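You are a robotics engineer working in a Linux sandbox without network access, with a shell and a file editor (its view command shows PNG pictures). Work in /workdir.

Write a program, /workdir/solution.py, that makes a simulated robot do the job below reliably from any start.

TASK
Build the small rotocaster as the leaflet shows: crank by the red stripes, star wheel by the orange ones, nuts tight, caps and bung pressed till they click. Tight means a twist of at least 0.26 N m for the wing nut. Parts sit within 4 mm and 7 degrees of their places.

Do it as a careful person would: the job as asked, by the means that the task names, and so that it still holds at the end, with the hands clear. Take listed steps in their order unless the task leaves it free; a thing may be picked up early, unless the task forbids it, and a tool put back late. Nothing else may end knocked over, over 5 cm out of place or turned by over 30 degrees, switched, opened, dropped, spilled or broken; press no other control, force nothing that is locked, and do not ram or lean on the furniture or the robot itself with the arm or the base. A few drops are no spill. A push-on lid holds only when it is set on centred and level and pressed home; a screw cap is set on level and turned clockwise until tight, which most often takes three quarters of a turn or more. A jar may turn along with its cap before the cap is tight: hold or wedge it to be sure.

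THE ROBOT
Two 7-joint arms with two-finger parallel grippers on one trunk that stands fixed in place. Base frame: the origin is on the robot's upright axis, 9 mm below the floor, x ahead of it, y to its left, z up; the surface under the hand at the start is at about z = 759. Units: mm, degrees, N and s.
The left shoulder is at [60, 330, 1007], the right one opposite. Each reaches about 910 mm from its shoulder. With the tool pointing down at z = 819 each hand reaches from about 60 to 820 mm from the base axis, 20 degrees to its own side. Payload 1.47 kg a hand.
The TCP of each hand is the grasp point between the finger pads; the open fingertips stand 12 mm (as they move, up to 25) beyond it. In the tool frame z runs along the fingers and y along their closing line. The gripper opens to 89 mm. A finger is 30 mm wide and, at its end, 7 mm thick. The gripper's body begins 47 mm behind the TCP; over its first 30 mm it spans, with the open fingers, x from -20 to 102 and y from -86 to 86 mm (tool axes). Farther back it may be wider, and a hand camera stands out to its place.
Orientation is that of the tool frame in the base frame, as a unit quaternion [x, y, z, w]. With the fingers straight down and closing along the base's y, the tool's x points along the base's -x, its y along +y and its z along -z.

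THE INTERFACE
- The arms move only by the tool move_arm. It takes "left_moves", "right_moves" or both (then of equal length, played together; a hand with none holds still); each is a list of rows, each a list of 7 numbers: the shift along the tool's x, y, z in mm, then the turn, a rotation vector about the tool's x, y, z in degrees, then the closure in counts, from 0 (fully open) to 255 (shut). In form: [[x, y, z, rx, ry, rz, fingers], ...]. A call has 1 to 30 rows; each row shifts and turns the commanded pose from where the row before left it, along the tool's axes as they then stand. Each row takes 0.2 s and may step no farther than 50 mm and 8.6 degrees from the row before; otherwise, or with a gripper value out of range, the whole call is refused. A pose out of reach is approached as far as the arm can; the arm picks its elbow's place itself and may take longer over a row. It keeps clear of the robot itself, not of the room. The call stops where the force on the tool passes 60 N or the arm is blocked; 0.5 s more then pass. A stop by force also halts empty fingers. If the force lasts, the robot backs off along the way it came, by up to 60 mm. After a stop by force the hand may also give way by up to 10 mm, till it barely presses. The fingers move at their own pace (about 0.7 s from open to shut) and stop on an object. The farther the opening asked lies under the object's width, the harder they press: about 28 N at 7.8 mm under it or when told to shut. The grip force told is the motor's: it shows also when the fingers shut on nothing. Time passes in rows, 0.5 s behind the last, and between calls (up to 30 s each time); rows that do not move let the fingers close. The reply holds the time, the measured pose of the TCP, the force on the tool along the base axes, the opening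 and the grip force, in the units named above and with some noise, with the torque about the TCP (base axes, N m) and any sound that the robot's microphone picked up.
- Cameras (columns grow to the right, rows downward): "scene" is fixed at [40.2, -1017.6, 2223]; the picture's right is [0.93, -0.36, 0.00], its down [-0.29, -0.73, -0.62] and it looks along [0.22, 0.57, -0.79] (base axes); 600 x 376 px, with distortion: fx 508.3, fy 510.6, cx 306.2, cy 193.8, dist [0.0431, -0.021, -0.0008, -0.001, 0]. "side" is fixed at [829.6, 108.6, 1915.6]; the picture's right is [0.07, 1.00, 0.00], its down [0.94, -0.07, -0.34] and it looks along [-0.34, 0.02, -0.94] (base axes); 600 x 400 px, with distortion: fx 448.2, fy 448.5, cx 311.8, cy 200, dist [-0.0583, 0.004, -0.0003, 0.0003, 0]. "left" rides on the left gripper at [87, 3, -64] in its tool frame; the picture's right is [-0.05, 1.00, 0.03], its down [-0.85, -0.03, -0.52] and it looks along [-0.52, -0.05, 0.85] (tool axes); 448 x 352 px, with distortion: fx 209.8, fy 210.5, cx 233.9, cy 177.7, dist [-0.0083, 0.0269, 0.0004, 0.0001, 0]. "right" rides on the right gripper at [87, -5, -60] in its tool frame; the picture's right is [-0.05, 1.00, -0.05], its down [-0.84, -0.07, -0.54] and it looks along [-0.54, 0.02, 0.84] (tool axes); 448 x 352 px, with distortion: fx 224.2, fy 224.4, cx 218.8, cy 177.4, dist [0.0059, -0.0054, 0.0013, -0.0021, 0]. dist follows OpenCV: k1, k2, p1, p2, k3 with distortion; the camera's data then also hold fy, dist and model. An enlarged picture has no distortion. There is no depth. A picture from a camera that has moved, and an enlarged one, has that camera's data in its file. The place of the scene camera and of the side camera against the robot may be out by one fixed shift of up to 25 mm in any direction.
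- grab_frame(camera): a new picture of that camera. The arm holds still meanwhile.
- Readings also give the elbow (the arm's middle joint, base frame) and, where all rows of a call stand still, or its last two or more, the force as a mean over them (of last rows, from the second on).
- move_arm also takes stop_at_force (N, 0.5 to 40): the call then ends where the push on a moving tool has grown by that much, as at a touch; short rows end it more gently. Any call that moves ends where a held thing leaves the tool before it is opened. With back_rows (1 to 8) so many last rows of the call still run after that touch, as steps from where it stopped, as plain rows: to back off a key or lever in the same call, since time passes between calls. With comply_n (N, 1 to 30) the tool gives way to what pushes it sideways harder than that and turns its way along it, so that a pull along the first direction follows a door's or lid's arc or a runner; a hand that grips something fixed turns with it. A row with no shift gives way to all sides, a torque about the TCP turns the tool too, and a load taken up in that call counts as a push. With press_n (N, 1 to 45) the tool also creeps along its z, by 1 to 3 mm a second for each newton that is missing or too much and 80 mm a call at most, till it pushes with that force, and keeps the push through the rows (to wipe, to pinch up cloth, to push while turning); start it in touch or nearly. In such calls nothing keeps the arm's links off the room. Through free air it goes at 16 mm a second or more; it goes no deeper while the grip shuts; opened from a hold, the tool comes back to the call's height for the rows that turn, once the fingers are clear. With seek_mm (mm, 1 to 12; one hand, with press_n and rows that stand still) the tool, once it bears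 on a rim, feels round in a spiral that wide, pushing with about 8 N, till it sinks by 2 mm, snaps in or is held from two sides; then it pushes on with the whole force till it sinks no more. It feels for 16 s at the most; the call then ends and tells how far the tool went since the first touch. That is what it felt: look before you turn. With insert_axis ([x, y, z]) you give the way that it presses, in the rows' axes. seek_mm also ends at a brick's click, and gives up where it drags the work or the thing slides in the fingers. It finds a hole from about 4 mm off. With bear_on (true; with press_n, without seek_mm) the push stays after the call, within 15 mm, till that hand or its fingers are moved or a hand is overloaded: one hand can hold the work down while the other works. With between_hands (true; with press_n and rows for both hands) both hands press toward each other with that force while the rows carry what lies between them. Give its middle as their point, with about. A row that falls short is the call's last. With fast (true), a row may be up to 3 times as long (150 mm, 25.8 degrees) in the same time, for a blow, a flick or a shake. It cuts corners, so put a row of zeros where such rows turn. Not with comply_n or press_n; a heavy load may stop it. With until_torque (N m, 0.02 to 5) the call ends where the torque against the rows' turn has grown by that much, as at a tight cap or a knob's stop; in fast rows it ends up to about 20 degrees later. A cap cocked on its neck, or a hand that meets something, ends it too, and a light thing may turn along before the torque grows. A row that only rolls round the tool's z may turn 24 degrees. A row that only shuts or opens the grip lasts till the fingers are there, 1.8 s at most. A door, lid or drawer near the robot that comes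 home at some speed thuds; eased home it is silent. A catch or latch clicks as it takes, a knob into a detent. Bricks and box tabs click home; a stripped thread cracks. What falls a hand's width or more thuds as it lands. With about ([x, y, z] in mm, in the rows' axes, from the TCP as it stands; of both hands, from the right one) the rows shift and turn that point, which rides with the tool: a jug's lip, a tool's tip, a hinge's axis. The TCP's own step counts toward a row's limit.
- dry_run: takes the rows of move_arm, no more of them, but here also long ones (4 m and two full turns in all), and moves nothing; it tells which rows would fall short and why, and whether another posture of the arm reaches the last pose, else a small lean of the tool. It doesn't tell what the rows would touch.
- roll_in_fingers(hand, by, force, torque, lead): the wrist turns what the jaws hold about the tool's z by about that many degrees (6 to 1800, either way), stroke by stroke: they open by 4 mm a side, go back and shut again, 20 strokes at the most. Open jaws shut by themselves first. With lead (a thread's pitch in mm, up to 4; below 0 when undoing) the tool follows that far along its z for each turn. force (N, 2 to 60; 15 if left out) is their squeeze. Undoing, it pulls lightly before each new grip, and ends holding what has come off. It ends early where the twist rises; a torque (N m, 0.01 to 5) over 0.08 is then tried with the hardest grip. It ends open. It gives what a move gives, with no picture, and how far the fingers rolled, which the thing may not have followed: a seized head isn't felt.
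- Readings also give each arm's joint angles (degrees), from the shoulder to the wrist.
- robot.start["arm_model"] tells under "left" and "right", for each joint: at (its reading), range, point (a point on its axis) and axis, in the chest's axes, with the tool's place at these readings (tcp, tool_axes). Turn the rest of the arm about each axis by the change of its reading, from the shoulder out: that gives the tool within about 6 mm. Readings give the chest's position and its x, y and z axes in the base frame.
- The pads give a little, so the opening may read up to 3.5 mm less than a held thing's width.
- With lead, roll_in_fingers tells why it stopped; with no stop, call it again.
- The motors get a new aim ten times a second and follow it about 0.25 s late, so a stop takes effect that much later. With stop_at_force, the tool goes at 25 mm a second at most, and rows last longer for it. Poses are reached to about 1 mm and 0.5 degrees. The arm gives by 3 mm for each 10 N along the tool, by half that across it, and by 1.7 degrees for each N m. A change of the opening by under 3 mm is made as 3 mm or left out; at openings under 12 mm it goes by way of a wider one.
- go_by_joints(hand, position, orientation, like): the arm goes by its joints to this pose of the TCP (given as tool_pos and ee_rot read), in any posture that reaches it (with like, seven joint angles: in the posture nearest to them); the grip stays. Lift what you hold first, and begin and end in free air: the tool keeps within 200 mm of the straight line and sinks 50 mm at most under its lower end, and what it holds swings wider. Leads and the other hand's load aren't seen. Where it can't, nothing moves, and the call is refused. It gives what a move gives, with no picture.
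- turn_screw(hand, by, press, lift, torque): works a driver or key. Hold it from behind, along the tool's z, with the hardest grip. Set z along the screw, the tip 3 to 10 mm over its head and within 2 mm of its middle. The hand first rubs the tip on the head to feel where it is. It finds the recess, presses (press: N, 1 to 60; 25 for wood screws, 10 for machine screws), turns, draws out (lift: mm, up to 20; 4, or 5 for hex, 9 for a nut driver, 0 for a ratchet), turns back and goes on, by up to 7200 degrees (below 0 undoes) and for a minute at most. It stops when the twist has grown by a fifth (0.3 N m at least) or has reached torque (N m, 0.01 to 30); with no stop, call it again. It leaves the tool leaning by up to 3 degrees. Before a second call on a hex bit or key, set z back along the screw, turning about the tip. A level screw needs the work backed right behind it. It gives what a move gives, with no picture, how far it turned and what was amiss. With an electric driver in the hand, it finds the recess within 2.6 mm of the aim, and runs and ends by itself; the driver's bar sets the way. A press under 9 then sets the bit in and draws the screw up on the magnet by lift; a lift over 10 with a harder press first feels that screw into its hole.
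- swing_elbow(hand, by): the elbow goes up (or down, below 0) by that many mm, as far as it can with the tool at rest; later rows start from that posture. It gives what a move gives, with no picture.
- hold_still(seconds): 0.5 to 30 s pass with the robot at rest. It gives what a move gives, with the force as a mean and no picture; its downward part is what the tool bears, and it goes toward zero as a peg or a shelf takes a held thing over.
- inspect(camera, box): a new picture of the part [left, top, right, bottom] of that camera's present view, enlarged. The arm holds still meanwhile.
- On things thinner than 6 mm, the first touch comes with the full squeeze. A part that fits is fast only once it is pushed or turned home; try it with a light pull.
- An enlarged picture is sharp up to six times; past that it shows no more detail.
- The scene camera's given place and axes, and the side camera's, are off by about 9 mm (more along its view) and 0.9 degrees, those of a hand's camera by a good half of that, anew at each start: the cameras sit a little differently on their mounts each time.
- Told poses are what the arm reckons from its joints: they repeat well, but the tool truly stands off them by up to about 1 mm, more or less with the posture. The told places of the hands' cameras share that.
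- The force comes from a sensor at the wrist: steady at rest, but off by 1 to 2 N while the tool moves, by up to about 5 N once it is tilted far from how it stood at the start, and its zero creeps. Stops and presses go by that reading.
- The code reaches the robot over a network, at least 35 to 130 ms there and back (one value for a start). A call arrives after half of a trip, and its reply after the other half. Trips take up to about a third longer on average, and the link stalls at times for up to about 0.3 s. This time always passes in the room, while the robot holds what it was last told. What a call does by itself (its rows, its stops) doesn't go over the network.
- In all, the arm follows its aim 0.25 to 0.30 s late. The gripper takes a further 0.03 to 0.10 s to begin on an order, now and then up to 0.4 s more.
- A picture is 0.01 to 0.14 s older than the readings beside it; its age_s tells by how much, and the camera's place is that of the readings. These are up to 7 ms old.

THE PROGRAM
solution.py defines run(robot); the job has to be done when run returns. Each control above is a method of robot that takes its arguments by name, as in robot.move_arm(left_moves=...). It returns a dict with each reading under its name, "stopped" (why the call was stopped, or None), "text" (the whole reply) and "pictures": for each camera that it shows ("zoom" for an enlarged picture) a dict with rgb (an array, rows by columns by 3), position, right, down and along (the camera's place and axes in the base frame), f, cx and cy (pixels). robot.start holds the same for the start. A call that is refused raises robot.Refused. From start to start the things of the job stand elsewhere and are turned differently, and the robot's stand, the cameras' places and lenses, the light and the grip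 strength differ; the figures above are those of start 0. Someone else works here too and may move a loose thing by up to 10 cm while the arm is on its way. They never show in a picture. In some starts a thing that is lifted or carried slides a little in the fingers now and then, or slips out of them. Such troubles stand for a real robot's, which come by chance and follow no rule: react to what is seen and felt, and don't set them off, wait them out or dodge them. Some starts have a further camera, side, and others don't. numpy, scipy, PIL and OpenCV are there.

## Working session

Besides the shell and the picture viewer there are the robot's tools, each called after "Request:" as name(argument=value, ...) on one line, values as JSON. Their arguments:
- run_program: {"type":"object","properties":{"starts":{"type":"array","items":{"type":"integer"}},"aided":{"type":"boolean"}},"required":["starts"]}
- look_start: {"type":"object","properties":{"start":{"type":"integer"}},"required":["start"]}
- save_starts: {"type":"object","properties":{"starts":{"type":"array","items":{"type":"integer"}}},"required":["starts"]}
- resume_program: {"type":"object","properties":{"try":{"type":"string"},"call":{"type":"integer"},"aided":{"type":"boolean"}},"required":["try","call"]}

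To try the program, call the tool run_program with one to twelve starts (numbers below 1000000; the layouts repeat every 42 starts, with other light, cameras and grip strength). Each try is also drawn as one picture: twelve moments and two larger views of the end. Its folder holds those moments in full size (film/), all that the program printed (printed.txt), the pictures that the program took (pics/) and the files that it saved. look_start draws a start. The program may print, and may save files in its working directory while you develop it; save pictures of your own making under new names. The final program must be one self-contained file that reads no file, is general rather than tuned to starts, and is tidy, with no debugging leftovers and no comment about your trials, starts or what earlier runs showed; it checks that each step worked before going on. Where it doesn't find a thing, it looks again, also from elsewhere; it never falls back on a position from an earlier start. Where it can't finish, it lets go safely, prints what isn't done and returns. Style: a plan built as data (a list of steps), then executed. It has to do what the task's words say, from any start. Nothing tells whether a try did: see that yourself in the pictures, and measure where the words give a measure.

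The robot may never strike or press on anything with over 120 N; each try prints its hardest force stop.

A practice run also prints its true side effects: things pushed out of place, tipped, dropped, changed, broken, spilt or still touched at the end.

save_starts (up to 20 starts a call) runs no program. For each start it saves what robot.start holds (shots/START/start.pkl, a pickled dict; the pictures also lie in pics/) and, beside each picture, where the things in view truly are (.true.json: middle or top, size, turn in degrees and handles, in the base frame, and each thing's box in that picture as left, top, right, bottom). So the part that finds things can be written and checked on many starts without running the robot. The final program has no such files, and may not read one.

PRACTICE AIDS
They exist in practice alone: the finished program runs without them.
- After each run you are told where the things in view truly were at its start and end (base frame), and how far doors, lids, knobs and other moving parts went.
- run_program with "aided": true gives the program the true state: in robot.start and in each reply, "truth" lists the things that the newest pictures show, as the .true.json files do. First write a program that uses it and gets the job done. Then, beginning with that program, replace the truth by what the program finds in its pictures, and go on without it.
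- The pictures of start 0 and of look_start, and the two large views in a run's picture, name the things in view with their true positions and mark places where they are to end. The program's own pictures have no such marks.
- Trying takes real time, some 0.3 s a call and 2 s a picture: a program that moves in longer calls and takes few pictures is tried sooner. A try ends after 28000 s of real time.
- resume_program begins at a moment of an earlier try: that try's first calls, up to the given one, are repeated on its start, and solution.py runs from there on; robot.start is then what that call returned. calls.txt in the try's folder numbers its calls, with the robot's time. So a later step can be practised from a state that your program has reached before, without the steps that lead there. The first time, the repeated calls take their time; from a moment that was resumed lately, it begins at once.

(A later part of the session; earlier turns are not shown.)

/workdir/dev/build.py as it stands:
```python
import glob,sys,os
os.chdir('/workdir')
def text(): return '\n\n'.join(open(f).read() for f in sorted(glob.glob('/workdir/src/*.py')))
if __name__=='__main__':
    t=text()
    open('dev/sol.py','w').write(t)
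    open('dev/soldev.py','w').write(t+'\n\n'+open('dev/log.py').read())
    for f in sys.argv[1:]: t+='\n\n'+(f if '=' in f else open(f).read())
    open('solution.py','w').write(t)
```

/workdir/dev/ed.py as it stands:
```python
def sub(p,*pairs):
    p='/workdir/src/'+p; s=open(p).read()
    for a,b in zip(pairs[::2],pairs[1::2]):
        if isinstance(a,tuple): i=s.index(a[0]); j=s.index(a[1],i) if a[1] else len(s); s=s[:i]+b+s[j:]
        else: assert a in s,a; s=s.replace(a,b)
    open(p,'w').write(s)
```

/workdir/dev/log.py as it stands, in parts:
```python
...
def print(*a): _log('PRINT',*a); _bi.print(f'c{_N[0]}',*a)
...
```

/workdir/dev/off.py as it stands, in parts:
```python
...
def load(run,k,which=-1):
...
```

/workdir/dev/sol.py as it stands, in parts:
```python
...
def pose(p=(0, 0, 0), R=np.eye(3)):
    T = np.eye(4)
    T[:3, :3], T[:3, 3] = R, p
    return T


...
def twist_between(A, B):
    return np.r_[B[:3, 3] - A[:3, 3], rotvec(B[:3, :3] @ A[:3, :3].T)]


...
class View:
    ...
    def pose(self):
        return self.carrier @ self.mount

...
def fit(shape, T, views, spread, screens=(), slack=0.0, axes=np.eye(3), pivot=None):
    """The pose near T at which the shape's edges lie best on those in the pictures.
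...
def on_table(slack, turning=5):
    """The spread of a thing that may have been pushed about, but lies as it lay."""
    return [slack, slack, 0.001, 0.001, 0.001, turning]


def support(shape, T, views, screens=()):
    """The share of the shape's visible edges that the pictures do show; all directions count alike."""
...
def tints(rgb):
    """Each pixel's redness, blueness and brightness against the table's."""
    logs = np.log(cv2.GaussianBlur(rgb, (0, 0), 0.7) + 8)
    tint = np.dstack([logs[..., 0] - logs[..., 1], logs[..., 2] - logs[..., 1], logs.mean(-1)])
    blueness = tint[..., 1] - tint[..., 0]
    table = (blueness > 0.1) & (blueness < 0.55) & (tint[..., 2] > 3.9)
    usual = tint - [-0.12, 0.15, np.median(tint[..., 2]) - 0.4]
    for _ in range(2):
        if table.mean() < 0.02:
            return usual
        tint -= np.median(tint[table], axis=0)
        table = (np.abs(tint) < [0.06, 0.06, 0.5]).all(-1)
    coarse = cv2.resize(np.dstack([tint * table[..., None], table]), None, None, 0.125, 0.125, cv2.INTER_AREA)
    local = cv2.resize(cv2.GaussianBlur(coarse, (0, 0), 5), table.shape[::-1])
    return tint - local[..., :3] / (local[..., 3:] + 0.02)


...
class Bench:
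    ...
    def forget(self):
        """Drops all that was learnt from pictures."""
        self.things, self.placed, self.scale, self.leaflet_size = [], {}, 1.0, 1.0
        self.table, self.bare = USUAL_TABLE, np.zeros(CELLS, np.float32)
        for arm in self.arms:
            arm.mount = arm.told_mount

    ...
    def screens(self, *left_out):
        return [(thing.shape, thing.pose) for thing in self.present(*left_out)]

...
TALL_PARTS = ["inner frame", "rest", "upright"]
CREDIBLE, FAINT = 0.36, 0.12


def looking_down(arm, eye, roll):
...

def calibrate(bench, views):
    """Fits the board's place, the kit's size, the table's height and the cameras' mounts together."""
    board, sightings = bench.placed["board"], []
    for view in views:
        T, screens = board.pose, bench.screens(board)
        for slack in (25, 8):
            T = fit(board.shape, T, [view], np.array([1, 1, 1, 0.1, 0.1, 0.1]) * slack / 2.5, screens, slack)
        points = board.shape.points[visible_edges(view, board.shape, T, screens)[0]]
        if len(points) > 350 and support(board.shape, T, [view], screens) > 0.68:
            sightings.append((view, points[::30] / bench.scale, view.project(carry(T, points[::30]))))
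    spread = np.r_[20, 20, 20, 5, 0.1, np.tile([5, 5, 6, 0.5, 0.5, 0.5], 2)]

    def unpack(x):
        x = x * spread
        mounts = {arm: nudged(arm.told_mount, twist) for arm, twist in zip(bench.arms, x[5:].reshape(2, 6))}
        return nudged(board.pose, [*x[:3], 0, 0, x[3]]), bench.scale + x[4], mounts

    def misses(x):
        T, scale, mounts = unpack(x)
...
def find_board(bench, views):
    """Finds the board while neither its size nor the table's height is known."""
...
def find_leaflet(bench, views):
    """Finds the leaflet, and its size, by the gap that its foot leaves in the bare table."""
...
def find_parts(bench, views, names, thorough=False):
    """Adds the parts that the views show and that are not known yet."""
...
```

```bash
cd /workdir && cat src/d_arm.py src/e_bench.py
```

```text
# ---------------------------------------------------------------------------
# An arm with its gripper and camera
# ---------------------------------------------------------------------------

FULL_GAP = 88.8
GIVE = 0.5  # mm that the arm yields for each newton
MOST_PRESS = 45  # N; a harder push has to be made by going deeper
DOWN = np.diag([1.0, -1.0, -1.0])


class Trouble(Exception):
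    """Something didn't work out; the step is looked at afresh."""


def tool_axes(yaw, lean=(0, 0, 0)):
    """Fingers down with the camera toward `yaw`, then leaning by a rotation vector."""
    return turn(lean) @ turn(Z * yaw) @ DOWN


def yaw_of(T):
    """The yaw that the tool would have if it were set upright."""
    return heading(turn(unit(np.cross(Z, T[:3, 2])) * angle(-Z, T[:3, 2])) @ T[:3, 0])


def tip_reach(gap):
    """How far the fingertips stand beyond the TCP; the fingers swing on links."""
    return np.sqrt(55 ** 2 - ((gap - 18) / 2) ** 2) - 29.9


@functools.lru_cache(maxsize=None)
def hand_boxes(gap):
    """The hand as (low corner, high corner) boxes in the tool frame; the first four are the fingers."""
    tip, half = tip_reach(gap), gap / 2
    finger = np.array([[(-16, half, tip - 42), (16, half + 7, tip)],
                       [(-8.5, half, tip - 46), (8.5, half + 13.5, tip - 8)],
                       [(-14, half + 1, tip - 75), (14, half + 26, tip - 41)],
                       [(-14, half + 1, tip - 85), (14, half + 38, tip - 49)],
                       [(-8, half + 1, tip - 95), (8, min(half + 51, 86), tip - 57)]])
    other = (finger * [1, -1, 1])
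    fingers = np.stack([finger, np.sort(other, axis=1)], 1).reshape(-1, 2, 3)
    body = [[(-24, -52, -80), (24, 52, -47)], [(-40, -52, -160), (40, 52, -80)],
            [(-60, -17, -127), (-30, 17, -76)], [(70, -22, -108), (112, 22, -64)],
            [(35, -8, -130), (80, 8, -88)], [(-46, -46, -290), (46, 46, -160)]]
    return np.vstack([fingers, body])


def box_corners(boxes):
    picks = np.array(list(itertools.product((0, 1), repeat=3)))
    return boxes[:, picks, [0, 1, 2]].reshape(-1, 3)


def box_distance(boxes, points):
    """The least distance between any of the boxes and any of the points."""
    if not len(points):
        return np.inf
    apart = np.maximum(np.maximum(boxes[:, None, 0] - points, points - boxes[:, None, 1]), 0)
    return np.sqrt(np.einsum("bpj,bpj->bp", apart, apart).min())


class Arm:
    def __init__(self, robot, side):
        self.robot, self.side, self.reading = robot, side, robot.start
        self.outward = 1 if side == "left" else -1
        model = robot.start["arm_model"][side]
        chest = pose(robot.start["chest position"], np.array(robot.start["chest axes"]).T)
        self.zero, self.limits = np.array(model["at"]), np.array(model["range"])
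        self.pivots, self.axes = carry(chest, model["point"]), unit(model["axis"]) @ chest[:3, :3].T
        self.zero_tool = chest @ pose(model["tcp"], np.array(model["tool_axes"]).T)
        self.shoulder = self.pivots[0]
        self.lens = View(robot.start["pictures"][side], self.tool)
        self.told_mount = self.mount = self.lens.mount
        self.aim, self.doubt, self.closure = self.tool, 1.0, 0
        self.parking = pose((280, self.outward * 680, 1120), tool_axes(self.outward * 57))
        self.load, self.hold, self.held_gap = None, None, 0.0
        self.idle_force, self.idle_twist, self.heard = np.zeros(3), 0.0, ""

    @property
    def tool(self):
        return pose(self.read("tool_pos"), Rotation.from_quat(self.read("ee_rot")).as_matrix())

    @property
    def gap(self):
        return float(self.read("finger_gap"))

    @property
    def force(self):
        return self.read("contact_force") - self.idle_force

    @property
    def twist(self):
        """The torque against a clockwise turn, as seen from above."""
        return self.read("moment")[2] - self.idle_twist

    @property
    def wanted_gap(self):
        return FULL_GAP * (1 - self.closure / 255)

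    def read(self, name):
        return np.array(self.reading[f"{self.side}_{name}"], float)

    # Kinematics

    def chain(self, joints):
        """The tool's pose and each joint's pivot and axis at these joint angles."""
        R, p, pivots, axes = np.eye(3), np.zeros(3), [], []
        for pivot, axis, by in zip(self.pivots, self.axes, joints - self.zero):
            pivots.append(R @ pivot + p)
            axes.append(R @ axis)
            R = R @ turn(axis * by)
            p = pivots[-1] - R @ pivot
        return pose(p, R) @ self.zero_tool, np.array(pivots), np.array(axes)

    def solve(self, T, joints):
        """Joint angles near the given ones that put the tool at T, or None."""
        weights = np.array([1, 1, 1, 4, 4, 4])
        for _ in range(30):
            tool, pivots, axes = self.chain(joints)
            error = twist_between(tool, T) * weights
            if np.abs(error).max() < 0.5:
                return joints
            J = np.c_[np.radians(np.cross(axes, tool[:3, 3] - pivots)), axes].T * weights[:, None]
            step = J.T @ np.linalg.solve(J @ J.T + 0.02 * np.eye(6), error)
            joints = joints + step / max(1, np.abs(step).max() / 20)
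        return None

    def bearing(self, T):
        return heading(T[:3, 3] - self.shoulder)

    def elbow_up(self, T):
        """The elbow-up joint angles for a tool pose, or None."""
        wrist = T[:3, 3] - 247 * T[:3, 2] - self.shoulder
        if np.linalg.norm(wrist) > 720:
            return None
        bearing = heading(wrist)
        roll = wrap(yaw_of(T) - bearing)
        joints = self.solve(T, np.array([-self.outward * bearing, 10, 0, 105, 0, 65, self.outward * roll]))
        return None if joints is None else np.r_[joints[:6], wrap(joints[6])]

    def posture(self, T):
        """The joint angles for a tool pose, or None if it is out of easy reach."""
        joints = self.elbow_up(T)
        return joints if joints is not None and self.slack(joints) > 0 else None

    def forearm(self, T):
        """Points from about the elbow to the wrist, with the tool at T."""
        back = T[:3, 3] - 247 * T[:3, 2]
        part_way = 0.42 * (back - self.shoulder)
        elbow = self.shoulder + part_way + Z * np.sqrt(max(295 ** 2 - part_way @ part_way, 0))
        return np.linspace(elbow, back + 76 * unit(np.cross(T[:3, 2], np.cross(elbow - back, T[:3, 2]))), 9)

    def slack(self, joints):
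        """About how many degrees the joints keep from their ends, from odd postures, and from the other arm."""
        ends = np.minimum(joints - self.limits[:, 0], self.limits[:, 1] - joints)
        from_other_arm = np.linalg.norm((self.chain(joints)[1] - self.shoulder * [1, -1, 1])[:, :2], axis=1).min()
        return min(ends.min() - 4, ends[6] - 12, joints[1] + 66, joints[3] - 40, 140 - joints[5],
                   (from_other_arm - 270) / 3)

    def within_reach(self, T):
        """T, drawn toward the shoulder or pushed off it as far as the wrist needs."""
        wrist = T[:3, 3] - 247 * T[:3, 2] - self.shoulder
        out, farthest = np.hypot(*wrist[:2]), np.sqrt(max(655 ** 2 - wrist[2] ** 2, 250 ** 2))
        if not 210 < out < farthest and self.posture(T) is None:
            return shifted(T, unit(wrist * [1, 1, 0]) * (np.clip(out, 210, farthest) - out))
        return T

    def way_to(self, T):
        """The tool's poses while the joints turn evenly from where they are to their elbow-up angles for T."""
        now, then = self.read("joint angles"), self.elbow_up(T)
        if then is None:
            raise Trouble(f"the {self.side} arm can't reach that far")
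        steps = int((np.abs(then - now) / [3, 3, 3, 3, 6, 6, 7.5]).max()) + 2
        return [self.aim, *[self.chain(joints)[0] for joints in np.linspace(now, then, steps)[1:-1]], T]

    # Moving

    def rows(self, path, stride):
        """Rows of move_arm that lead from the commanded pose through the poses of the path."""
        rows, here = [], self.aim
        for T in path:
            shift, by = T[:3, 3] - here[:3, 3], rotvec(inverse(here) @ T)
            n = int(np.ceil(max(np.linalg.norm(shift) / stride, np.linalg.norm(by) / 8.4) - 1e-6))
            if np.abs([*shift, *by[:2]]).max() < 1e-6:
                shift, by, n = 0 * shift, by * Z, int(np.ceil(abs(by[2]) / 23))
            rows += [[*shift / n @ here[:3, :3] @ turn(by * i / n), *by / n] for i in range(n)]
            here = T
        return rows

    def set_gap(self, gap):
        """The opening that the fingers take from the next move on."""
        self.closure = int(np.clip(round(255 * (1 - gap / FULL_GAP)), 0, 255))

    def call(self, control, **arguments):
        try:
            reply = getattr(self.robot, control)(**arguments)
        except self.robot.Refused as refusal:
            raise Trouble(f"the {self.side} arm refused: {refusal}") from refusal
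        self.heard += reply.get("heard") or ""
        return reply

    def note(self, reading):
        """Takes in the reply to a move; returns why the move was stopped, if it was."""
        self.reading = reading
        if self.load and self.gap < 0.6 * self.held_gap:
            thing, self.load, self.aim, self.doubt = self.load, None, self.tool, 9.0
            thing.pose, thing.astray = self.tool @ self.hold, True
            raise Trouble(f"the {thing.name} has slipped out of the fingers")
        return reading["stopped"]

    def send(self, rows, **options):
        rows = [[float(v) for v in row] + [self.closure] for row in rows]
        return self.note(self.call("move_arm", **{self.side + "_moves": rows}, **options))

    def move(self, *path, stride=45, **options):
        """Goes through free air; True unless something stopped it."""
        rows = self.rows(path, stride) + [[0] * 6]
        self.doubt += (0.003 * np.linalg.norm(path[-1][:3, 3] - self.aim[:3, 3])) ** 2 + 1e-3
        self.aim = path[-1]
        if any(self.send(rows[i:i + 30], **options) for i in range(0, len(rows), 30)):
            self.aim, self.doubt = self.tool, 1.0
            return False
        miss = twist_between(self.aim, self.tool)
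        arrived = np.abs(miss).max() < 2.5 or self.doubt > 5
        gain = self.doubt / (self.doubt + 0.12) if arrived else 1.0
        self.aim = nudged(self.aim, miss * np.repeat([gain, max(gain, 0.5)], 3))
        self.doubt = 0.12 * gain
        return arrived

    def settle(self, T, point, way):
        """Goes to T, and tries again while this point of the tool ends off the line along `way`."""
        for _ in range(4):
            self.move(T)
            miss = carry(T, point) - carry(self.tool, point)
            if np.linalg.norm(np.cross(miss, way)) < 0.35 and abs(miss @ way) < 3:
                return
            T = shifted(T, -0.4 * way)
        if np.linalg.norm(miss) > 3:
            raise Trouble(f"the {self.side} hand can't get to its place")

    def tare(self):
        self.idle_force, self.idle_twist = self.read("contact_force"), self.read("moment")[2]

    def advance(self, way, distance, force, stride=4.0):
        """Goes straight on till it is pushed back with this force; True if it was."""
        n = int(np.clip(distance / stride, 1, 29)) + 1
        touched = self.send([[*way @ self.aim[:3, :3] * distance / n, 0, 0, 0]] * n, stop_at_force=force)
        gone = (self.tool - self.aim)[:3, 3] @ way if touched else distance
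        self.aim = shifted(self.aim, way * gone)
        return bool(touched)

    def press(self, way, force, path=(), rest=5, **options):
        """Pushes along `way` with this force, all along the path; returns why it was stopped, if it was."""
        rows = self.rows(path, 3) + [[0] * 6] * rest
        stopped = self.send(rows, press_n=float(np.clip(force - self.idle_force @ way, 1, MOST_PRESS)),
                            insert_axis=(way @ self.aim[:3, :3]).tolist(), **options)
        aim = path[-1] if path else self.aim
        self.aim = self.tool if stopped else shifted(aim, way * (((self.tool - aim)[:3, 3] - GIVE * self.force) @ way))
        self.doubt = 9.0
        if force > MOST_PRESS and not stopped:
            self.move(shifted(self.aim, way * (force - MOST_PRESS) * 0.3), stride=0.5)
        return stopped

    def yielded(self, way):
        """The commanded pose, moved so as to take most of the sideways strain off the hand."""
        return shifted(self.aim, 0.25 * (self.force - way * (self.force @ way)))

    def ease(self, way):
        """Stops pushing."""
        self.press(way, 1, rest=4 + int(np.linalg.norm(self.force) / 6))
        self.move(self.tool, stride=3)

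    def room_to_roll(self, sense):
        """How many degrees the wrist may still roll clockwise (+1) or the other way (-1)."""
        return 158 + sense * self.outward * self.read("joint angles")[6]

    def grip(self, gap):
        self.set_gap(gap)
        self.send([[0] * 6] * 2)

    def rejoin(self, T):
        """Goes to T by the joints, ending elbow-up; False if there is no way."""
        try:
            reading = self.call("go_by_joints", hand=self.side, position=T[:3, 3].tolist(), like=self.posture(T).tolist(),
                                orientation=Rotation.from_matrix(T[:3, :3]).as_quat().tolist())
        except Trouble:
            return False
        stopped = self.note(reading)
        self.aim, self.doubt = self.tool, 1.0
        if stopped:
            raise Trouble(f"the {self.side} arm was held up on its way")
        return True

    # Looking

    def fingers(self):
        """The fingers as a shape, to tell what they hide; a little enlarged unless that would cover a thin load."""
        margin = np.array([-0.7, -0.2, -0.2] if 1.5 < self.gap < 6 else [1.2] * 3)
        return Screen([box(*extents.T) for extents in hand_boxes(self.gap)[:6] + [-margin, margin]])

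    def picture(self, window=None):
        """A picture from the hand: all of it, or the window (left, top, right, bottom) enlarged."""
        if window is None:
            picture = self.call("grab_frame", camera=self.side)["pictures"][self.side]
        else:
            window = [int(round(v)) for v in window]
            picture = self.call("inspect", camera=self.side, box=window)["pictures"]["zoom"]
        view = View(picture, camera_pose(picture) @ inverse(self.told_mount), self.mount)
        view.arm, view.screens = self, [(self.fingers(), view.carrier)]
        return view

    def look(self, points, margin=1.25):
        """An enlarged picture that takes in these points."""
        size = self.lens.size
        pixels = np.clip(self.lens.project(points, self.tool @ self.mount), 0, size)
        half = size * np.clip((np.ptp(pixels, axis=0) * margin / size).max(), 1 / 6, 0.995) / 2
        middle = np.clip((pixels.min(0) + pixels.max(0)) / 2, half, size - half)
        return self.picture([*middle - half, *middle + half])

    def with_camera_at(self, eye, R):
        return pose(eye - R @ self.mount[:3, 3], R)
# ---------------------------------------------------------------------------
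# The bench: what stands on it, and how to get about without touching it
# ---------------------------------------------------------------------------

CELL, CORNER, CELLS = 5, np.array([-100, -1000]), (280, 400)
USUAL_TABLE = 750
FOREARM = 110  # the room that the forearm needs round its axis
SLIDE = 30  # how far a load may slide down in the fingers unnoticed


def cells(points):
    return tuple(np.clip((points[:, :2] - CORNER) / CELL + 0.5, 0, np.array(CELLS) - 1).astype(int).T)


def cell_points(z):
    return np.dstack([*(np.indices(CELLS) * CELL + CORNER[:, None, None]), np.full(CELLS, z)])


@functools.lru_cache(maxsize=None)
def hand_points(gap):
    """Points at most 45 mm apart throughout the hand."""
    return np.vstack([list(itertools.product(*[np.linspace(a, b, int((b - a) / 45) + 2) for a, b in extents.T]))
                      for extents in hand_boxes(gap)])


class Thing:
    def __init__(self, name, shape, T):
        self.name, self.shape, self.pose = name, shape, T
        self.astray = False  # it has left its pose, and must be searched for
        self.examined = False  # its pose was worked out from several sides
        self.fast = False  # it was heard or felt to be fast in its place
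        self.host, self.place = None, None  # what it is built onto, and where it belongs within that

    @property
    def middle(self):
        return carry(self.pose, self.shape.middle)

    @property
    def corners(self):
        return carry(self.pose, self.shape.vertices)


def footprint(thing, margin=0):
    """The cells under a thing's corners, as pixels of a map."""
    return np.array(cells(thing.corners + margin * unit((thing.corners - thing.middle) * [1, 1, 0]))[::-1]).T


class Obstacles:
    """The table, the robot's trunk and some things, as they stand at one moment."""

    def __init__(self, things, table):
        self.things, self.table = things, table
        self.points = np.vstack([np.zeros((1, 3))] + [carry(thing.pose, thing.shape.skin) for thing in things])

    def heights(self):
        heights = np.full(CELLS, self.table + (0 if self.things else 200), np.float32)
        heights[cell_points(0)[..., 0] < 110] = 1080
        np.maximum.at(heights, cells(self.points), self.points[:, 2])
        return cv2.dilate(heights, cv2.getStructuringElement(cv2.MORPH_ELLIPSE, (13, 13)))

    def clearance(self, T, gap):
        """How far the hand at T keeps from everything, up to 12 mm."""
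        boxes = hand_boxes(gap)
        corners = carry(T, box_corners(boxes))
        room = min(corners[:, 2].min() - self.table, 12)
        if room > 0:
            near = ((self.points > corners.min(0) - room) & (self.points < corners.max(0) + room)).all(1)
            room = min(room, box_distance(boxes, carry(inverse(T), self.points[near])))
        for thing in self.things:
            near = np.linalg.norm(corners - thing.middle, axis=1) < thing.shape.radius + room
            if room > 0 and near.any():
                room = min(room, thing.shape.outside(carry(inverse(thing.pose), corners[near])))
        return room

    def under_forearm(self, arm, T):
        """How far the things beneath stand up into the forearm's way, with the tool at T."""
        apart = self.points[self.points[:, 2] > self.table + 40][::3, None] - arm.forearm(T)
        chords = FOREARM ** 2 - (apart[..., :2] ** 2).sum(-1)
        return (apart[..., 2][chords > 0] + np.sqrt(chords[chords > 0])).max(initial=0)

    def rise(self, arm, T, points):
        """How far the tool must rise from T for these points of its frame, and the forearm, to pass over everything."""
        points = carry(T, points)
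        return max((self.heights[cells(points)] - points[:, 2]).max() + 22, self.under_forearm(arm, T))


class Bench:
    def __init__(self, robot):
        self.arms = [Arm(robot, side) for side in ("left", "right")]
        self.active, self.doubted, self.shapes = None, False, {}
        self.venture, self.mishaps = [], []  # the tool pose now aimed at, and those at which something went wrong
        self.letdowns = []  # the points at which a part seemed to lie, but didn't
        self.forget()

    def forget(self):
        """Drops all that was learnt from pictures."""
        self.things, self.placed, self.scale, self.leaflet_size = [], {}, 1.0, 1.0
        self.table, self.bare = USUAL_TABLE, np.zeros(CELLS, np.float32)
        for arm in self.arms:
            arm.mount = arm.told_mount

    def shape(self, name):
        scale = self.leaflet_size if name == "leaflet" else self.scale
        if (name, scale) not in self.shapes:
            self.shapes[name, scale] = Shape(SOLIDS[name], scale)
        return self.shapes[name, scale]

    def sized(self, T):
        """A pose within the nominal kit, for the kit at hand."""
        return pose(T[:3, 3] * self.scale, T[:3, :3])

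    def add(self, name, T):
        self.things.append(Thing(name, self.shape(name), T))
        return self.things[-1]

    def named(self, name):
        return [thing for thing in self.present() if thing.name == name]

    def present(self, *left_out):
        return [thing for thing in self.things if thing not in left_out and not thing.astray]

    def screens(self, *left_out):
        return [(thing.shape, thing.pose) for thing in self.present(*left_out)]

    def obstacles(self, *left_out):
        return Obstacles(self.present(*left_out), self.table)

    def table_outline(self):
        bare = cv2.erode(np.uint8(self.bare > 0.5), np.ones((3, 3))) > 0
        return cv2.convexHull(np.float32(cell_points(0)[bare][:, :2]))

    def trust(self, T):
        """How far to believe a sighting at T, after the letdowns there."""
        return 0.6 ** sum(np.linalg.norm(T[:3, 3] - point) < 25 for point in self.letdowns)

    def shift(self, thing, T):
        """Notes that a thing, with all that is built on it, is at T."""
        for rider in self.things:
            if rider.host is thing:
                self.shift(rider, T @ inverse(thing.pose) @ rider.pose)
        thing.pose = pose(T[:3, 3], turn(rotvec(T)))

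    def bulk(self, arm, slide=0):
        """Points throughout the hand and its load, in the tool frame."""
        points = [hand_points(0), hand_points(int(max(arm.gap, arm.wanted_gap)))]
        if arm.load:
            load = carry(arm.hold, arm.load.shape.skin[::3])
            points += [load, load + Z * slide, load - arm.aim[2, :3] * slide]
        return np.vstack(points)

    def over(self, arm, T, least, slide=0):
        """T, raised by at least so much, and till the hand and its load are above everything."""
        return arm.within_reach(shifted(T, Z * max(self.obstacles(arm.load).rise(arm, T, self.bulk(arm, slide)), least)))

    def route(self, arm, T, obstacles):
        """Poses that lead over everything on the way from where the hand is, and down to T."""
        path, points = arm.way_to(T), self.bulk(arm, SLIDE)
        lifts = np.array([max(obstacles.rise(arm, P, points) + 15, 0) for P in path])
        lifts = np.minimum(np.maximum.accumulate(lifts), np.maximum.accumulate(lifts[::-1])[::-1])
        path = [arm.within_reach(shifted(P, Z * lift)) for P, lift in zip(path, lifts)]
        return [shifted(P, Z * max(obstacles.rise(arm, P, points), 0)) for P in path] + [T]

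    def swing(self, arm, T, obstacles):
        """Goes to T by the joints, if their plain way there is short and clear; True if it did."""
        if arm.posture(T) is None:
            return False
        tools, points = np.array(arm.way_to(T)), self.bulk(arm, SLIDE)
        track, line = tools[:, :3, 3], np.linspace(arm.aim[:3, 3], T[:3, 3], len(tools))
        return (np.linalg.norm(track - line, axis=1).max() < 170 and track[:, 2].min() > line[:, 2].min() - 35
                and all(obstacles.rise(arm, P, points) < 10 for P in tools) and arm.rejoin(T))

    def travel(self, arm, T):
        """Takes the hand to T, a pose with free air above it, once the other arm is out of the way.

        Long stretches are gone by the joints, which keeps the elbow up.
        """
        if self.active not in (None, arm):
            self.park(self.active)
        self.active, obstacles, raised = arm, self.obstacles(arm.load), self.over(arm, arm.aim, 0, SLIDE)
        if np.linalg.norm((raised - arm.aim)[:3, 3]) > 5 or not arm.load and abs(arm.gap - arm.wanted_gap) > 5:
            arm.move(raised)
        path = self.route(arm, T, obstacles)
        while path:
            gone = next((n for n in range(len(path), 4, -1) if self.swing(arm, path[n - 1], obstacles)), 0)
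            if not gone and not arm.move(*path[:5]) and len(path) <= 5:
                raise Trouble(f"the {arm.side} arm was held up on its way")
            del path[:gone or 5]

    def park(self, arm):
        self.travel(arm, arm.parking)
        self.active = None
```

```bash
cd /workdir && cat src/h_handling.py src/i_plan.py; nproc; free -g
```

```text
# ---------------------------------------------------------------------------
# Taking, carrying and putting in
# ---------------------------------------------------------------------------

SEEN, CLEARLY_SEEN = 0.5, 0.7
OVERSHOOT = 8  # a part that goes this far beyond its place has missed it
LIGHT_PULL = 1.5  # N
LOOK_ALIKES = {"lower mould": "upper mould"}
# Where a part is tried, one after the other: mm along the line of sight and across it.
PECKS = [(0, 0), (0, 0), (1, 0), (-1, 0), (0, 0.9), (0, -0.9), (2, 0), (-2, 0), (1, 1), (-1, -1), (1, -1), (-1, 1)]


def sight(bench, arm, thing, spread, slack):
    """Fits a thing to a fresh close picture; returns its pose and how well the picture bears that out."""
    view = arm.look(np.vstack([thing.corners + offset for offset in slack * np.array([X, -X, Y, -Y])]), 1.1)
    screens = bench.screens(thing)
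    T = fit(thing.shape, thing.pose, [view], spread, screens, slack)
    score = support(thing.shape, T, [view], screens)
    for twin in bench.named(LOOK_ALIKES.get(thing.name)) if not thing.host else ():
        if support(twin.shape, T, [view], screens) > max(score, SEEN):
            T, twin.pose = twin.pose, T
            return T, CLEARLY_SEEN
    return T, max(score, 1.35 * merit(thing.shape, T, [view], screens))


def fit_in_hand(bench, arm, view, starts=()):
    """Finds how the load sits between the pads; False if it can't be made out.

    Where it no longer sits as it did, the starts, each a (slide down, swing) pair, are tried as well.
    """
    thing, tool, screens = arm.load, view.carrier, bench.screens(arm.load)
    pads = tool @ pose(Z * (tip_reach(arm.gap) - 6))
    thing.pose = tool @ arm.hold
    within, plain = inverse(pads) @ thing.pose, exposure(view, thing.shape, thing.pose, screens)

    def trial(slide, swing, spread, slack):
        T = nudged(pads, [0, 0, -slide, *tool[:3, 1] * swing]) @ within
        T = fit(thing.shape, T, [view], spread, screens, slack, tool[:3, :3], pads[:3, 3])
        moved, borne = twist_between(pads, T @ inverse(within)), support(thing.shape, T, [view], screens)
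        oddness = (0.03 * (max(moved[2], 0) + np.log1p(np.linalg.norm(moved[:3]))) + 0.003 * np.linalg.norm(moved[3:])
                   + 0.004 * slack + 0.3 * max(plain - exposure(view, thing.shape, T, screens), 0))
        accounted = explained(view, thing.shape, T, concealed(view, thing.shape, T, screens))
        return (borne ** 0.5 * accounted - oddness if borne > SEEN else -1), T

    trials = [trial(0, 0, [0.8, 0.5, 0.4, 0.2, 0.5, 0.2], 2)]
    for slide, swing in starts:
        if max(score for score, _ in trials) < (0.85 if slide < 10 and not swing else 0.7):
            trials.append(trial(slide, swing, [0.9 + slide / 8, 0.5, 2.5, 0.4, 4.5, 0.4], 6.5))
    score, T = max(trials, key=lambda entry: entry[0])
    if score > 0:
        thing.pose, arm.hold = T, inverse(tool) @ T
    return score > 0


def check_hold(bench, arm):
    corners = carry(arm.tool @ arm.hold, arm.load.shape.vertices)
    view = arm.look(np.vstack([corners, corners - 15 * Z]), 1.3)
    return fit_in_hand(bench, arm, view, itertools.product(range(0, 45, 5), (0, -12, 12, -25, 25)))


def opening(bench, T, width):
    """The widest useful gap with which the hand has room on its way down to T."""
    obstacles = bench.obstacles()
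    gaps = [min(width + extra, FULL_GAP) for extra in (20, 14, 9, 6)]
    return max(gaps, key=lambda gap: min(obstacles.clearance(shifted(T, Z * up), gap) for up in (0, 15, 35)) + 0.01 * gap)


def withdraw(bench, arm):
    arm.move(shifted(arm.aim, Z * 20), stride=8)
    arm.move(arm.within_reach(shifted(arm.aim, Z * 20)), bench.over(arm, arm.aim, 35))


def take(bench, thing, transfer):
    """Grips a thing; False if it turns out to lie so that the transfer must be planned anew."""
    arm, grasp = transfer.arm, transfer.start @ inverse(transfer.hold)
    bench.venture = [grasp]
    arm.set_gap(transfer.width + 30)
    bench.travel(arm, bench.over(arm, grasp, 50))
    T, score = sight(bench, arm, thing, on_table(4), 7)
    if score < (SEEN if thing.examined else CLEARLY_SEEN):
        if score > 0.8 * SEEN and not thing.examined and examine(bench, thing) > CREDIBLE:
            return False
        thing.astray = True
        raise Trouble(f"the {thing.name} isn't where it was")
    moved = np.abs(carry(T, thing.shape.vertices) - thing.corners).max()
    grasp, thing.pose = T @ inverse(thing.pose) @ grasp, T
    if moved > 6 or bench.obstacles(thing).clearance(grasp, min(transfer.width + 6, FULL_GAP)) < 0.3:
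        return False
    arm.set_gap(opening(bench, grasp, transfer.width))
    fingertips = carry(grasp, box_corners(hand_boxes(transfer.width)[:2]))[:, 2].min()
    arm.settle(shifted(grasp, Z * (thing.corners[:, 2].max() + 8 - fingertips)), Z * 20, -Z)
    arm.tare()
    if arm.advance(-Z, arm.aim[2, 3] - grasp[2, 3], 5, 3):
        if arm.tool[2, 3] - grasp[2, 3] > 2.5:
            raise Trouble(f"the fingers met something on their way round the {thing.name}")
        arm.move(shifted(arm.aim, Z * (1 + tip_reach(transfer.width) - tip_reach(arm.gap))))
    arm.grip(0)
    if not max(transfer.width - 4.5, 1.5) < arm.gap < transfer.width + 2:
        arm.grip(opening(bench, arm.tool, max(arm.gap, transfer.width)))
        raise Trouble(f"the fingers missed the {thing.name}")
    arm.hold = shifted(transfer.hold, carry(inverse(arm.tool), grasp[:3, 3]) * [1, 0, 1])
    arm.load, arm.held_gap = thing, arm.gap
    bench.venture = [transfer.goal @ inverse(transfer.hold)]
    return True


def draw_out(arm, way, depth):
    """Draws the load back out of its place, unless a light pull shows that it is fast there."""
    start = arm.aim
    arm.move(shifted(start, -4 * way), stride=2)
    arm.load.fast = arm.force @ way > LIGHT_PULL
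    arm.move(start if arm.load.fast else shifted(start, -way * (depth + 5)), stride=4)


def let_go(bench, arm):
    thing, arm.load = arm.load, None
    thing.pose, thing.examined = arm.tool @ arm.hold, False
    arm.grip(opening(bench, arm.tool, arm.gap + 1))
    withdraw(bench, arm)


def set_down(bench, arm, T):
    """Sets the load down on the table, in the pose T or below it."""
    thing = arm.load
    bench.travel(arm, bench.over(arm, T @ inverse(arm.hold), 25, SLIDE))
    sure = check_hold(bench, arm)
    poised = shifted(T @ inverse(arm.hold), Z * 6)
    arm.move(bench.over(arm, poised, 15))
    arm.advance(-Z, arm.aim[2, 3] - poised[2, 3], 3)
    arm.advance(-Z, HOP + 12, 2.5, 1.2)
    let_go(bench, arm)
    thing.pose = shifted(T, (thing.pose - T)[:3, 3] * [1, 1, 0])
    thing.pose[2, 3] += bench.table - thing.corners[:, 2].min()
    thing.astray = not sure


def put_aside(bench, arm):
    """Sets the load down at a free spot, however it sits in the hand."""
    thing, kind, seat = arm.load, KINDS[arm.load.name], inverse(arm.hold)
    planner, spots = Planner(bench, thing), free_spots(bench, thing)
    for hop, up in itertools.product((HOP, 3 * HOP), kind.ups + kind.odd_ups):
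        poses = [shifted(U, Z * hop) for T in lying(thing, spots, up) for U in alike(thing, T)]
        cost, T = planner.best_end(arm, np.reshape(poses, (-1, 4, 4)), seat, seat, arm.gap, 0 * Z, MOST_COST)
        if cost < np.inf:
            return set_down(bench, arm, T)
    raise Trouble(f"there is no room to set the {thing.name} down")


def arrival_for(bench, step):
    back = bench.placed[step.host].pose[:3, :3] @ step.way * [-1, -1, 0] * (step.depth + 8) * (step.way[2] == 0)
    return Arrival(back, step.part == "wing nut")


def best_route(bench, step, parts, goal):
    """That one of the parts which is easiest to bring to the goal, and the transfers that do it."""
    planners, route, thing = [Planner(bench, part) for part in parts], [], None
    for legs, good_enough in ((1, 0), (2, 30), (3, 1000)):
        for planner in planners if route_cost(route) > good_enough else ():
            better = planner.route([goal], arrival_for(bench, step), legs, route_cost(route))
            route, thing = (better, planner.thing) if better else (route, thing)
    if not route:
        for part in parts:
            part.astray = True
        raise Trouble(f"no {step.part} lies so that it can be taken")
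    return thing, route


def fetch(bench, step):
    """Gets the step's part into a hand, gripped so that it can be put in; returns that transfer."""
    host = bench.placed[step.host]
    goal = host.pose @ bench.sized(step.at)
    for _ in range(8):
        loose = [part for part in bench.named(step.part) if not part.host]
        misfits = [part for part in loose if part.place is not None and np.linalg.norm((part.pose - goal)[:3, 3]) < 25]
        thing, route = best_route(bench, step, misfits or loose, goal)
        arm = route[0].arm
        if take(bench, thing, route[0]):
            if misfits and step.finish != "set":
                draw_out(arm, host.pose[:3, :3] @ step.way, step.depth)
            if not thing.fast:
                arm.move(shifted(arm.aim, Z * 30), stride=10)
            if thing.fast or len(route) == 1:
                return route[0]
            set_down(bench, arm, route[0].goal)
    raise Trouble(f"no good grip on the {step.part} was found")


def find_host(bench, arm, host):
    """Finds just where the host stands; a poor sighting will do only if the whole build was looked at lately."""
    board = bench.placed["board"]
    T, score = sight(bench, arm, host, on_table(3, 1), 8)
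    least, board.examined = SEEN * (0.8 if board.examined else 1.15), False
    if score < least:
        bench.doubted = True
        raise Trouble(f"the {host.name} isn't where it was")
    bench.shift(host, T)


def host_in(bench, view, host, place):
    """The host's pose as the view shows it, truest near this place within it."""
    tilt = np.clip(12 / host.shape.radius, 0.05, 0.3)
    return fit(host.shape, host.pose, [view], [1, 1, 0.5, tilt, tilt, 0.3], bench.screens(host), 3,
               pivot=(host.pose @ place)[:3, 3])


def line_up(bench, arm, step, place, starts):
    """Looks at the load and its host together; returns the tool pose that puts the one in its place."""
    host, skin = bench.placed[step.host], arm.load.shape.skin
    ahead = carry(place, skin) @ step.way
    leading = skin[ahead > ahead.max() - 28]
    mouth = carry(host.pose @ shifted(place, -step.way * step.depth), leading)
    around = mouth.mean(0) + 25 * np.vstack([np.eye(3), -np.eye(3)])
    view = arm.look(np.vstack([carry(arm.tool @ arm.hold, leading), mouth, around]), 1.5)
    if not fit_in_hand(bench, arm, view, starts) and starts:
        raise Trouble(f"the {arm.load.name} has shifted in the fingers")
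    return host_in(bench, view, host, place) @ place @ inverse(arm.hold)


def feel_in(arm, home, way, force):
    """Eases the load along `way` toward the tool pose `home`; returns how far short of that it ends."""
    def short():
        return (home - arm.tool)[:3, 3] @ way

    before = np.inf
    for _ in range(8):
        touched = arm.advance(way, max(short(), -1) + 3, 3, 1.5)
        before = min(before, short())
        if touched or way[2] > -0.5:
            arm.press(way, force)
            if before - short() < 0.6 or short() < 0.5:
                break
            before = short()
        elif short() < -OVERSHOOT:
            break
        arm.ease(way)
    return short()


def insert(bench, step, transfer):
    """Brings the load into its place, and keeps hold of it; returns that place, within the host."""
    arm, host, thing = transfer.arm, bench.placed[step.host], transfer.arm.load
    place, depth, finish = inverse(host.pose) @ transfer.goal, step.depth * bench.scale, FINISHES[step.finish]
    proud = max(finish.proud, min(depth / 4, 3.5))

    def poised():
        return host.pose @ shifted(place, -step.way * (depth + 5)) @ inverse(arm.hold)

    bench.travel(arm, bench.over(arm, poised(), 25, SLIDE))
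    if not check_hold(bench, arm):
        raise Trouble(f"the {thing.name} can't be made out in the hand")
    find_host(bench, arm, host)
    way, home = host.pose[:3, :3] @ step.way, host.pose @ place @ inverse(arm.hold)
    if arm.posture(poised()) is None or bench.obstacles(thing).clearance(shifted(home, Z), arm.gap) < 0.1:
        raise Trouble(f"the {thing.name} has shifted too far in the fingers")
    arm.move(bench.over(arm, poised(), 15))
    arm.move(shifted(poised(), Z * (arm.aim - poised())[2, 3]))
    if arm.advance(-Z, (arm.aim - poised())[2, 3], 4):
        raise Trouble(f"the {thing.name} met something on its way down")
    for hand in bench.arms:
        hand.heard = ""
    arm.tare()
    for along, across in PECKS:
        home = line_up(bench, arm, step, place, [(0, 0), (5, 0)])
        aside = unit(np.cross(way, thing.middle - (arm.tool @ arm.mount)[:3, 3]))
        home = shifted(home, along * np.cross(aside, way) + across * aside)
        arm.settle(shifted(home, -way * (depth + 3)), arm.hold[:3, 3], way)
        short = feel_in(arm, home, way, finish.nudge)
        if short < -OVERSHOOT:
            break
        arm.ease(way)
        if short < proud:
            miss = twist_between(line_up(bench, arm, step, place, []) @ arm.hold, thing.pose)
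            if -miss[:3] @ way < proud + 1.5:
                return place
        arm.move(shifted(arm.aim, -way * (depth + 5 - min(short, depth))), stride=4)
    bench.doubted = True
    raise Trouble(f"the {thing.name} won't go in")


def put_in(bench, step):
    transfer = fetch(bench, step)
    thing = transfer.arm.load
    if not thing.fast:
        thing.place = insert(bench, step, transfer)
    thing.host, bench.placed[step.label] = bench.placed[step.host], thing
# ---------------------------------------------------------------------------
# The build, in the leaflet's order
# ---------------------------------------------------------------------------

# A part goes to the pose `at` within its host. It goes in along `way` (in the host's axes), and first
# meets the host `depth` mm short of its place. `finish` tells how it is made fast, and `play` how far
# it is free to shift in its place along the host's axes.
Step = collections.namedtuple("Step", "label part host at depth finish play way", defaults=("set", (0.5, 0.5, 0), -Z))
ACROSS = turn(Z * 90)
ALONG_X, ALONG_Y, LOOSE = (3, 0.5, 0), (0.5, 3, 0), (1.5, 1.5, 0)
ATTEMPTS = 7


def make_plan(upright_cap, frame_cap):
    first_nut = Step("first wing nut", "wing nut", "inner frame", pose((50.2, 0, 59.6)), 9, "run down", LOOSE)
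    second_nut = Step("second wing nut", "wing nut", "inner frame", pose((-50.2, 0, 59.6)), 9, "touch down", LOOSE)
    return [
        Step("peg", "peg", "board", pose((22, 0, 7)), 14),
        Step("orange-side rest", "rest", "board", pose((0, -68.1, 9)), 12),
        Step("plain-side rest", "rest", "board", pose((0, 68.1, 9)), 12),
        Step("red-side upright", "upright", "board", pose((130.1, 0, 9), ACROSS), 34),
        Step("plain-side upright", "upright", "board", pose((-130.1, 0, 9), ACROSS), 34),
        Step("outer frame", "outer frame", "board", pose((0, 0, 127.8)), 12, "set", ALONG_X),
        Step("inner frame", "inner frame", "outer frame", pose(), 12, "set", ALONG_Y),
        Step("red-side upright's cap", upright_cap, "red-side upright", pose((0, 0, 134.5)), 7.5, "click", ALONG_Y),
        Step("plain-side upright's cap", upright_cap, "plain-side upright", pose((0, 0, 134.5)), 7.5, "click", ALONG_Y),
        Step("orange-side frame cap", frame_cap, "outer frame", pose((0, -78.1, 14.8)), 8, "click", ALONG_Y),
        Step("plain-side frame cap", frame_cap, "outer frame", pose((0, 78.1, 14.8)), 8, "click", ALONG_Y),
        Step("crank", "crank", "outer frame", pose((143, 0, 18)), 18, "push", ALONG_X, -X),
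        Step("star wheel", "star wheel", "inner frame", pose((0, -98, 18)), 18, "push", ALONG_Y, Y),
        Step("lower mould", "lower mould", "inner frame", pose((0, 0, 6)), 8),
        Step("upper mould", "upper mould", "lower mould", pose((0, 0, 21.8)), 6),
        Step("batten", "batten", "inner frame", pose((0, 0, 49.6)), 19),
        first_nut,
        second_nut,
        first_nut._replace(finish="tighten"),
        second_nut._replace(finish="tighten"),
        first_nut._replace(finish="tighten"),
        Step("bung", "bung", "upper mould", pose((0, 0, 23.8)), 14, "plug"),
    ]


def recover(bench):
    """After trouble, brings the working hand into free air, empty."""
    arm = bench.active
    if arm:
        withdraw(bench, arm)
        if arm.load:
            put_aside(bench, arm)


def catch_up(bench, step):
    """Finds again whatever is no longer where it was."""
    if bench.doubted:
        find_build(bench)
        bench.doubted = False
    for thing in [thing for thing in bench.things if thing.astray]:
        bench.things.remove(thing)
        bench.letdowns.append(thing.pose[:3, 3])
        search(bench, thing.name, near=thing.middle)
    if step.label not in bench.placed and all(part.host for part in bench.named(step.part)):
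        search(bench, step.part)


def carry_out(bench, step):
    """Does one step, trying afresh after trouble; True if it is done."""
    for attempt in range(ATTEMPTS):
        try:
            if attempt:
                recover(bench)
            catch_up(bench, step)
            if step.label not in bench.placed:
                put_in(bench, step)
            FINISHES[step.finish].action(bench, step)
            return True
        except Trouble as trouble:
            print(f"{step.label}: {trouble}")
            bench.mishaps, bench.venture = bench.mishaps + bench.venture, []
    return False


def run(robot):
    bench, undone = Bench(robot), None
    try:
        survey(bench)
        undone = make_plan(*read_leaflet(bench))
        while undone and carry_out(bench, undone[0]):
            del undone[0]
    except Trouble as trouble:
        print(trouble)
    for _ in range(3):
        with contextlib.suppress(Trouble):
            if bench.active:
                recover(bench)
                bench.park(bench.active)
    if undone is None:
        print("Not done: nothing is built.")
    else:
        print("Not done: " + ", ".join(dict.fromkeys(step.label for step in undone)) if undone else "The rotocaster is built.")
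2
               total        used        free      shared  buff/cache   available
Mem:               3           0           3           0           0           3
Swap:              0           0           0
```

```bash
cd /workdir/dev && cat > e.py <<'EOF'
from ed import sub
sub('f_survey.py',
'def calibrate(bench, views):\n    """Fits the board\'s place, the kit\'s size, the table\'s height and the cameras\' mounts together."""',
'def calibrate(bench, views, caution):\n    """Fits the board\'s place, the kit\'s size, the table\'s height and the cameras\' mounts together.\n\n    The greater the caution, the nearer the table stays to its height so far, and the mounts to what is told of them.\n    """',
'spread = np.r_[20, 20, 20, 5, 0.1, np.tile([5, 5, 6, 0.5, 0.5, 0.5], 2)]',
'spread = np.r_[40, 40, 12, 10, 0.2, np.tile([5, 5, 6, 0.5, 0.5, 0.5], 2)]',
'[x / 4]','[x * caution]',
'        calibrate(bench, views)\n','        calibrate(bench, views, CAUTION[0])\n',
'    for _ in range(2):\n        calibrate(bench, views + close)\n','    for caution in CAUTION[1:]:\n        calibrate(bench, views + close, caution)\n',
'CREDIBLE, FAINT = 0.36, 0.12\n','CREDIBLE, FAINT = 0.36, 0.12\nCAUTION = [3, 1, 0.25, 0.25]\n')
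EOF
python3 e.py && cd .. && python3 dev/build.py dev/log.py "_LIMIT=12000" && cd dev && cat > cal.py <<'EOF'
from off import *
import sol
def cal(r,k,n=0,verbose=True):
    b,V=load(r,k,-1); V=V[24*n:24*n+24]; b.forget()
    for v in V: v.mount=v.arm.mount
    W,C=V[:10],V[10:]
    def rep(tag):
        B=b.placed['board']; sc=b.screens(B)
        s=[support(B.shape,fit(B.shape,B.pose,[v],on_table(1,0.2),sc,2),[v],sc) for v in C]
        print(k,tag,round(b.scale,3),B.pose[:3,3].round(1),*[twist_between(a.told_mount,a.mount).round(1) for a in b.arms],' '.join(f'{x*100:.0f}' for x in s),round(support(B.shape,B.pose,C,sc),2))
    find_board(b,W)
    if verbose: rep('wide')
    find_leaflet(b,W); find_parts(b,W,TALL_PARTS)
    for i,c in enumerate(CAUTION[1:]):
        calibrate(b,V,c)
        if i!=1: rep('close')
    return b,V
if __name__=='__main__':
    for a in sys.argv[1:]: cal(*map(int,a.split(':')))
EOF
(python3 cal.py 27:14 27:16 27:17 > /tmp/a.txt 2>&1 &  python3 cal.py 27:15 26:3 27:17:1 > /tmp/b.txt 2>&1; wait); cat /tmp/a.txt /tmp/b.txt | sed -E 's/ +/ /g'; for k in 14 15 16 17 3; do python3 - <<EOF
import json,glob
for f in glob.glob('/workdir/shots/$k/pics/*scene*.true.json'):
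    for t in json.load(open(f))['things']:
        if 'board' in t['name']: print($k,t['centre'],t['size'])
EOF
done
```

```text
14 wide 0.984 [ 546.6 -107.8 746.9] [-5.2 0.8 13.8 0. -0.2 -0.2] [ 3.3 -0.1 -2.9 -0.3 0.1 0.7] 55 64 57 50 70 53 60 32 33 26 22 37 44 23 0.33
14 close 0.984 [ 545.9 -107.8 746.5] [-7.3 2.5 14.9 0.2 0.1 -0.3] [ 3.8 0.9 -2.1 -0.1 -0.1 0.7] 76 83 55 57 77 84 74 88 73 91 87 80 77 85 0.66
14 close 0.984 [ 545.9 -107.7 746.5] [-7.2 2.4 14.9 0.1 0.1 -0.3] [ 3.7 0.9 -2.1 -0.1 -0. 0.7] 78 83 57 57 78 85 74 88 73 91 87 80 77 85 0.66
16 wide 1.035 [494.1 109. 754.2] [-0.5 -0.8 -2.2 0.1 0.2 -0.4] [-5.6 -1.9 9.5 0. 0.1 0.2] 34 43 31 29 43 35 48 43 45 70 50 40 47 46 0.31
16 close 1.035 [494.3 109.1 749.9] [-3.3 -0.4 1.1 0.1 0.3 -0.4] [-6.9 -2.1 12. -0.1 -0. 0.2] 82 68 85 78 72 78 84 89 73 88 74 78 84 80 0.61
16 close 1.035 [494.3 109.1 749.9] [-3.3 -0.4 1.1 0.1 0.3 -0.4] [-6.9 -2.1 12. -0.1 -0.1 0.2] 81 67 85 79 71 78 82 88 73 88 75 79 84 79 0.61
17 wide 1.009 [603.6 -74.8 739.1] [ 0.2 0.1 -0.7 -0. 0.4 0.2] [-5.9 -2.6 -0.8 0.5 -0. 0.6] 32 34 40 37 39 41 34 39 40 33 39 24 50 37 0.3
17 close 0.976 [599.5 -69.5 750. ] [ 4.7 2.9 4. 0.1 -0.1 0.3] [-4.3 -1.2 3. 0.7 0.5 1.3] 53 67 62 55 53 68 71 82 67 75 79 75 82 77 0.56
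17 close 0.976 [599.5 -69.5 750. ] [ 4.8 2.9 4.2 0.1 -0.1 0.3] [-4.4 -1.3 3.2 0.7 0.5 1.3] 53 67 63 56 53 67 70 81 67 74 78 75 82 75 0.56
15 wide 1.054 [538.4 -41.2 752.8] [-3.8 4.6 12.9 0. -0.2 -0.5] [ 4.2 0.6 -1.3 0.1 -0.3 0.2] 67 44 70 42 57 62 69 38 39 29 31 48 37 31 0.33
15 close 1.057 [538.5 -41.4 754.8] [-3.6 2.8 10.1 -0.2 -0.1 -0.5] [ 6.7 0.9 -4.1 0.1 -0.5 0.2] 83 84 89 86 88 88 90 92 81 87 91 88 91 90 0.87
15 close 1.056 [538.5 -41.4 754.8] [-3.6 2.8 10.1 -0.2 -0.1 -0.5] [ 6.7 0.9 -4.1 0.1 -0.5 0.2] 83 84 89 85 88 88 90 92 81 87 91 88 91 89 0.87
3 wide 0.931 [458.6 38.6 744.5] [-6.2 1.5 0.1 0.2 0.1 -0.3] [ 2.5 2. 0.8 -0.3 0.1 0.2] 74 56 71 56 48 63 80 64 48 68 31 31 28 39 0.34
3 close 0.937 [457.7 41.1 743.2] [-2.2 0.8 -0.6 0.1 -0.6 -0.1] [-1.3 1.9 0. -0.3 0.7 0.5] 84 73 85 77 72 76 81 67 70 60 33 43 33 37 0.44
3 close 0.937 [457.6 40.9 743.3] [-2. 0.5 -0.6 0. -0.6 -0.1] [-1.5 1.6 0.1 -0.3 0.7 0.5] 81 74 83 72 75 76 79 66 73 60 35 42 33 39 0.45
17 wide 1.014 [601.9 -71.2 738. ] [ 0.2 -0.2 -1.3 0. 0.5 0.1] [-6.3 -1.6 -2.3 0.6 -0. 0.4] 39 35 52 36 39 29 40 31 28 33 44 39 55 35 0.31
17 close 0.983 [600.2 -68.4 752.4] [ 3.2 4.1 -0.1 0.5 0.5 0.1] [-1.4 -1.7 -0.3 0.6 -0.1 0.4] 68 78 76 76 60 72 79 83 69 78 72 82 83 71 0.57
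17 close 0.984 [600.1 -68.5 752.1] [3.5 4.2 0.2 0.5 0.4 0.2] [-0.8 -1.5 -0.2 0.6 -0.2 0.5] 60 71 68 70 55 68 69 85 69 80 76 82 84 73 0.59
14 [545.0, -109.0, 768.0] [335.0, 217.0, 42.0]
15 [539.0, -41.0, 778.0] [360.0, 233.0, 46.0]
16 [494.0, 109.0, 772.0] [353.0, 229.0, 45.0]
17 [603.0, -72.0, 773.0] [335.0, 217.0, 42.0]
3 [459.0, 39.0, 764.0] [317.0, 205.0, 40.0]
```

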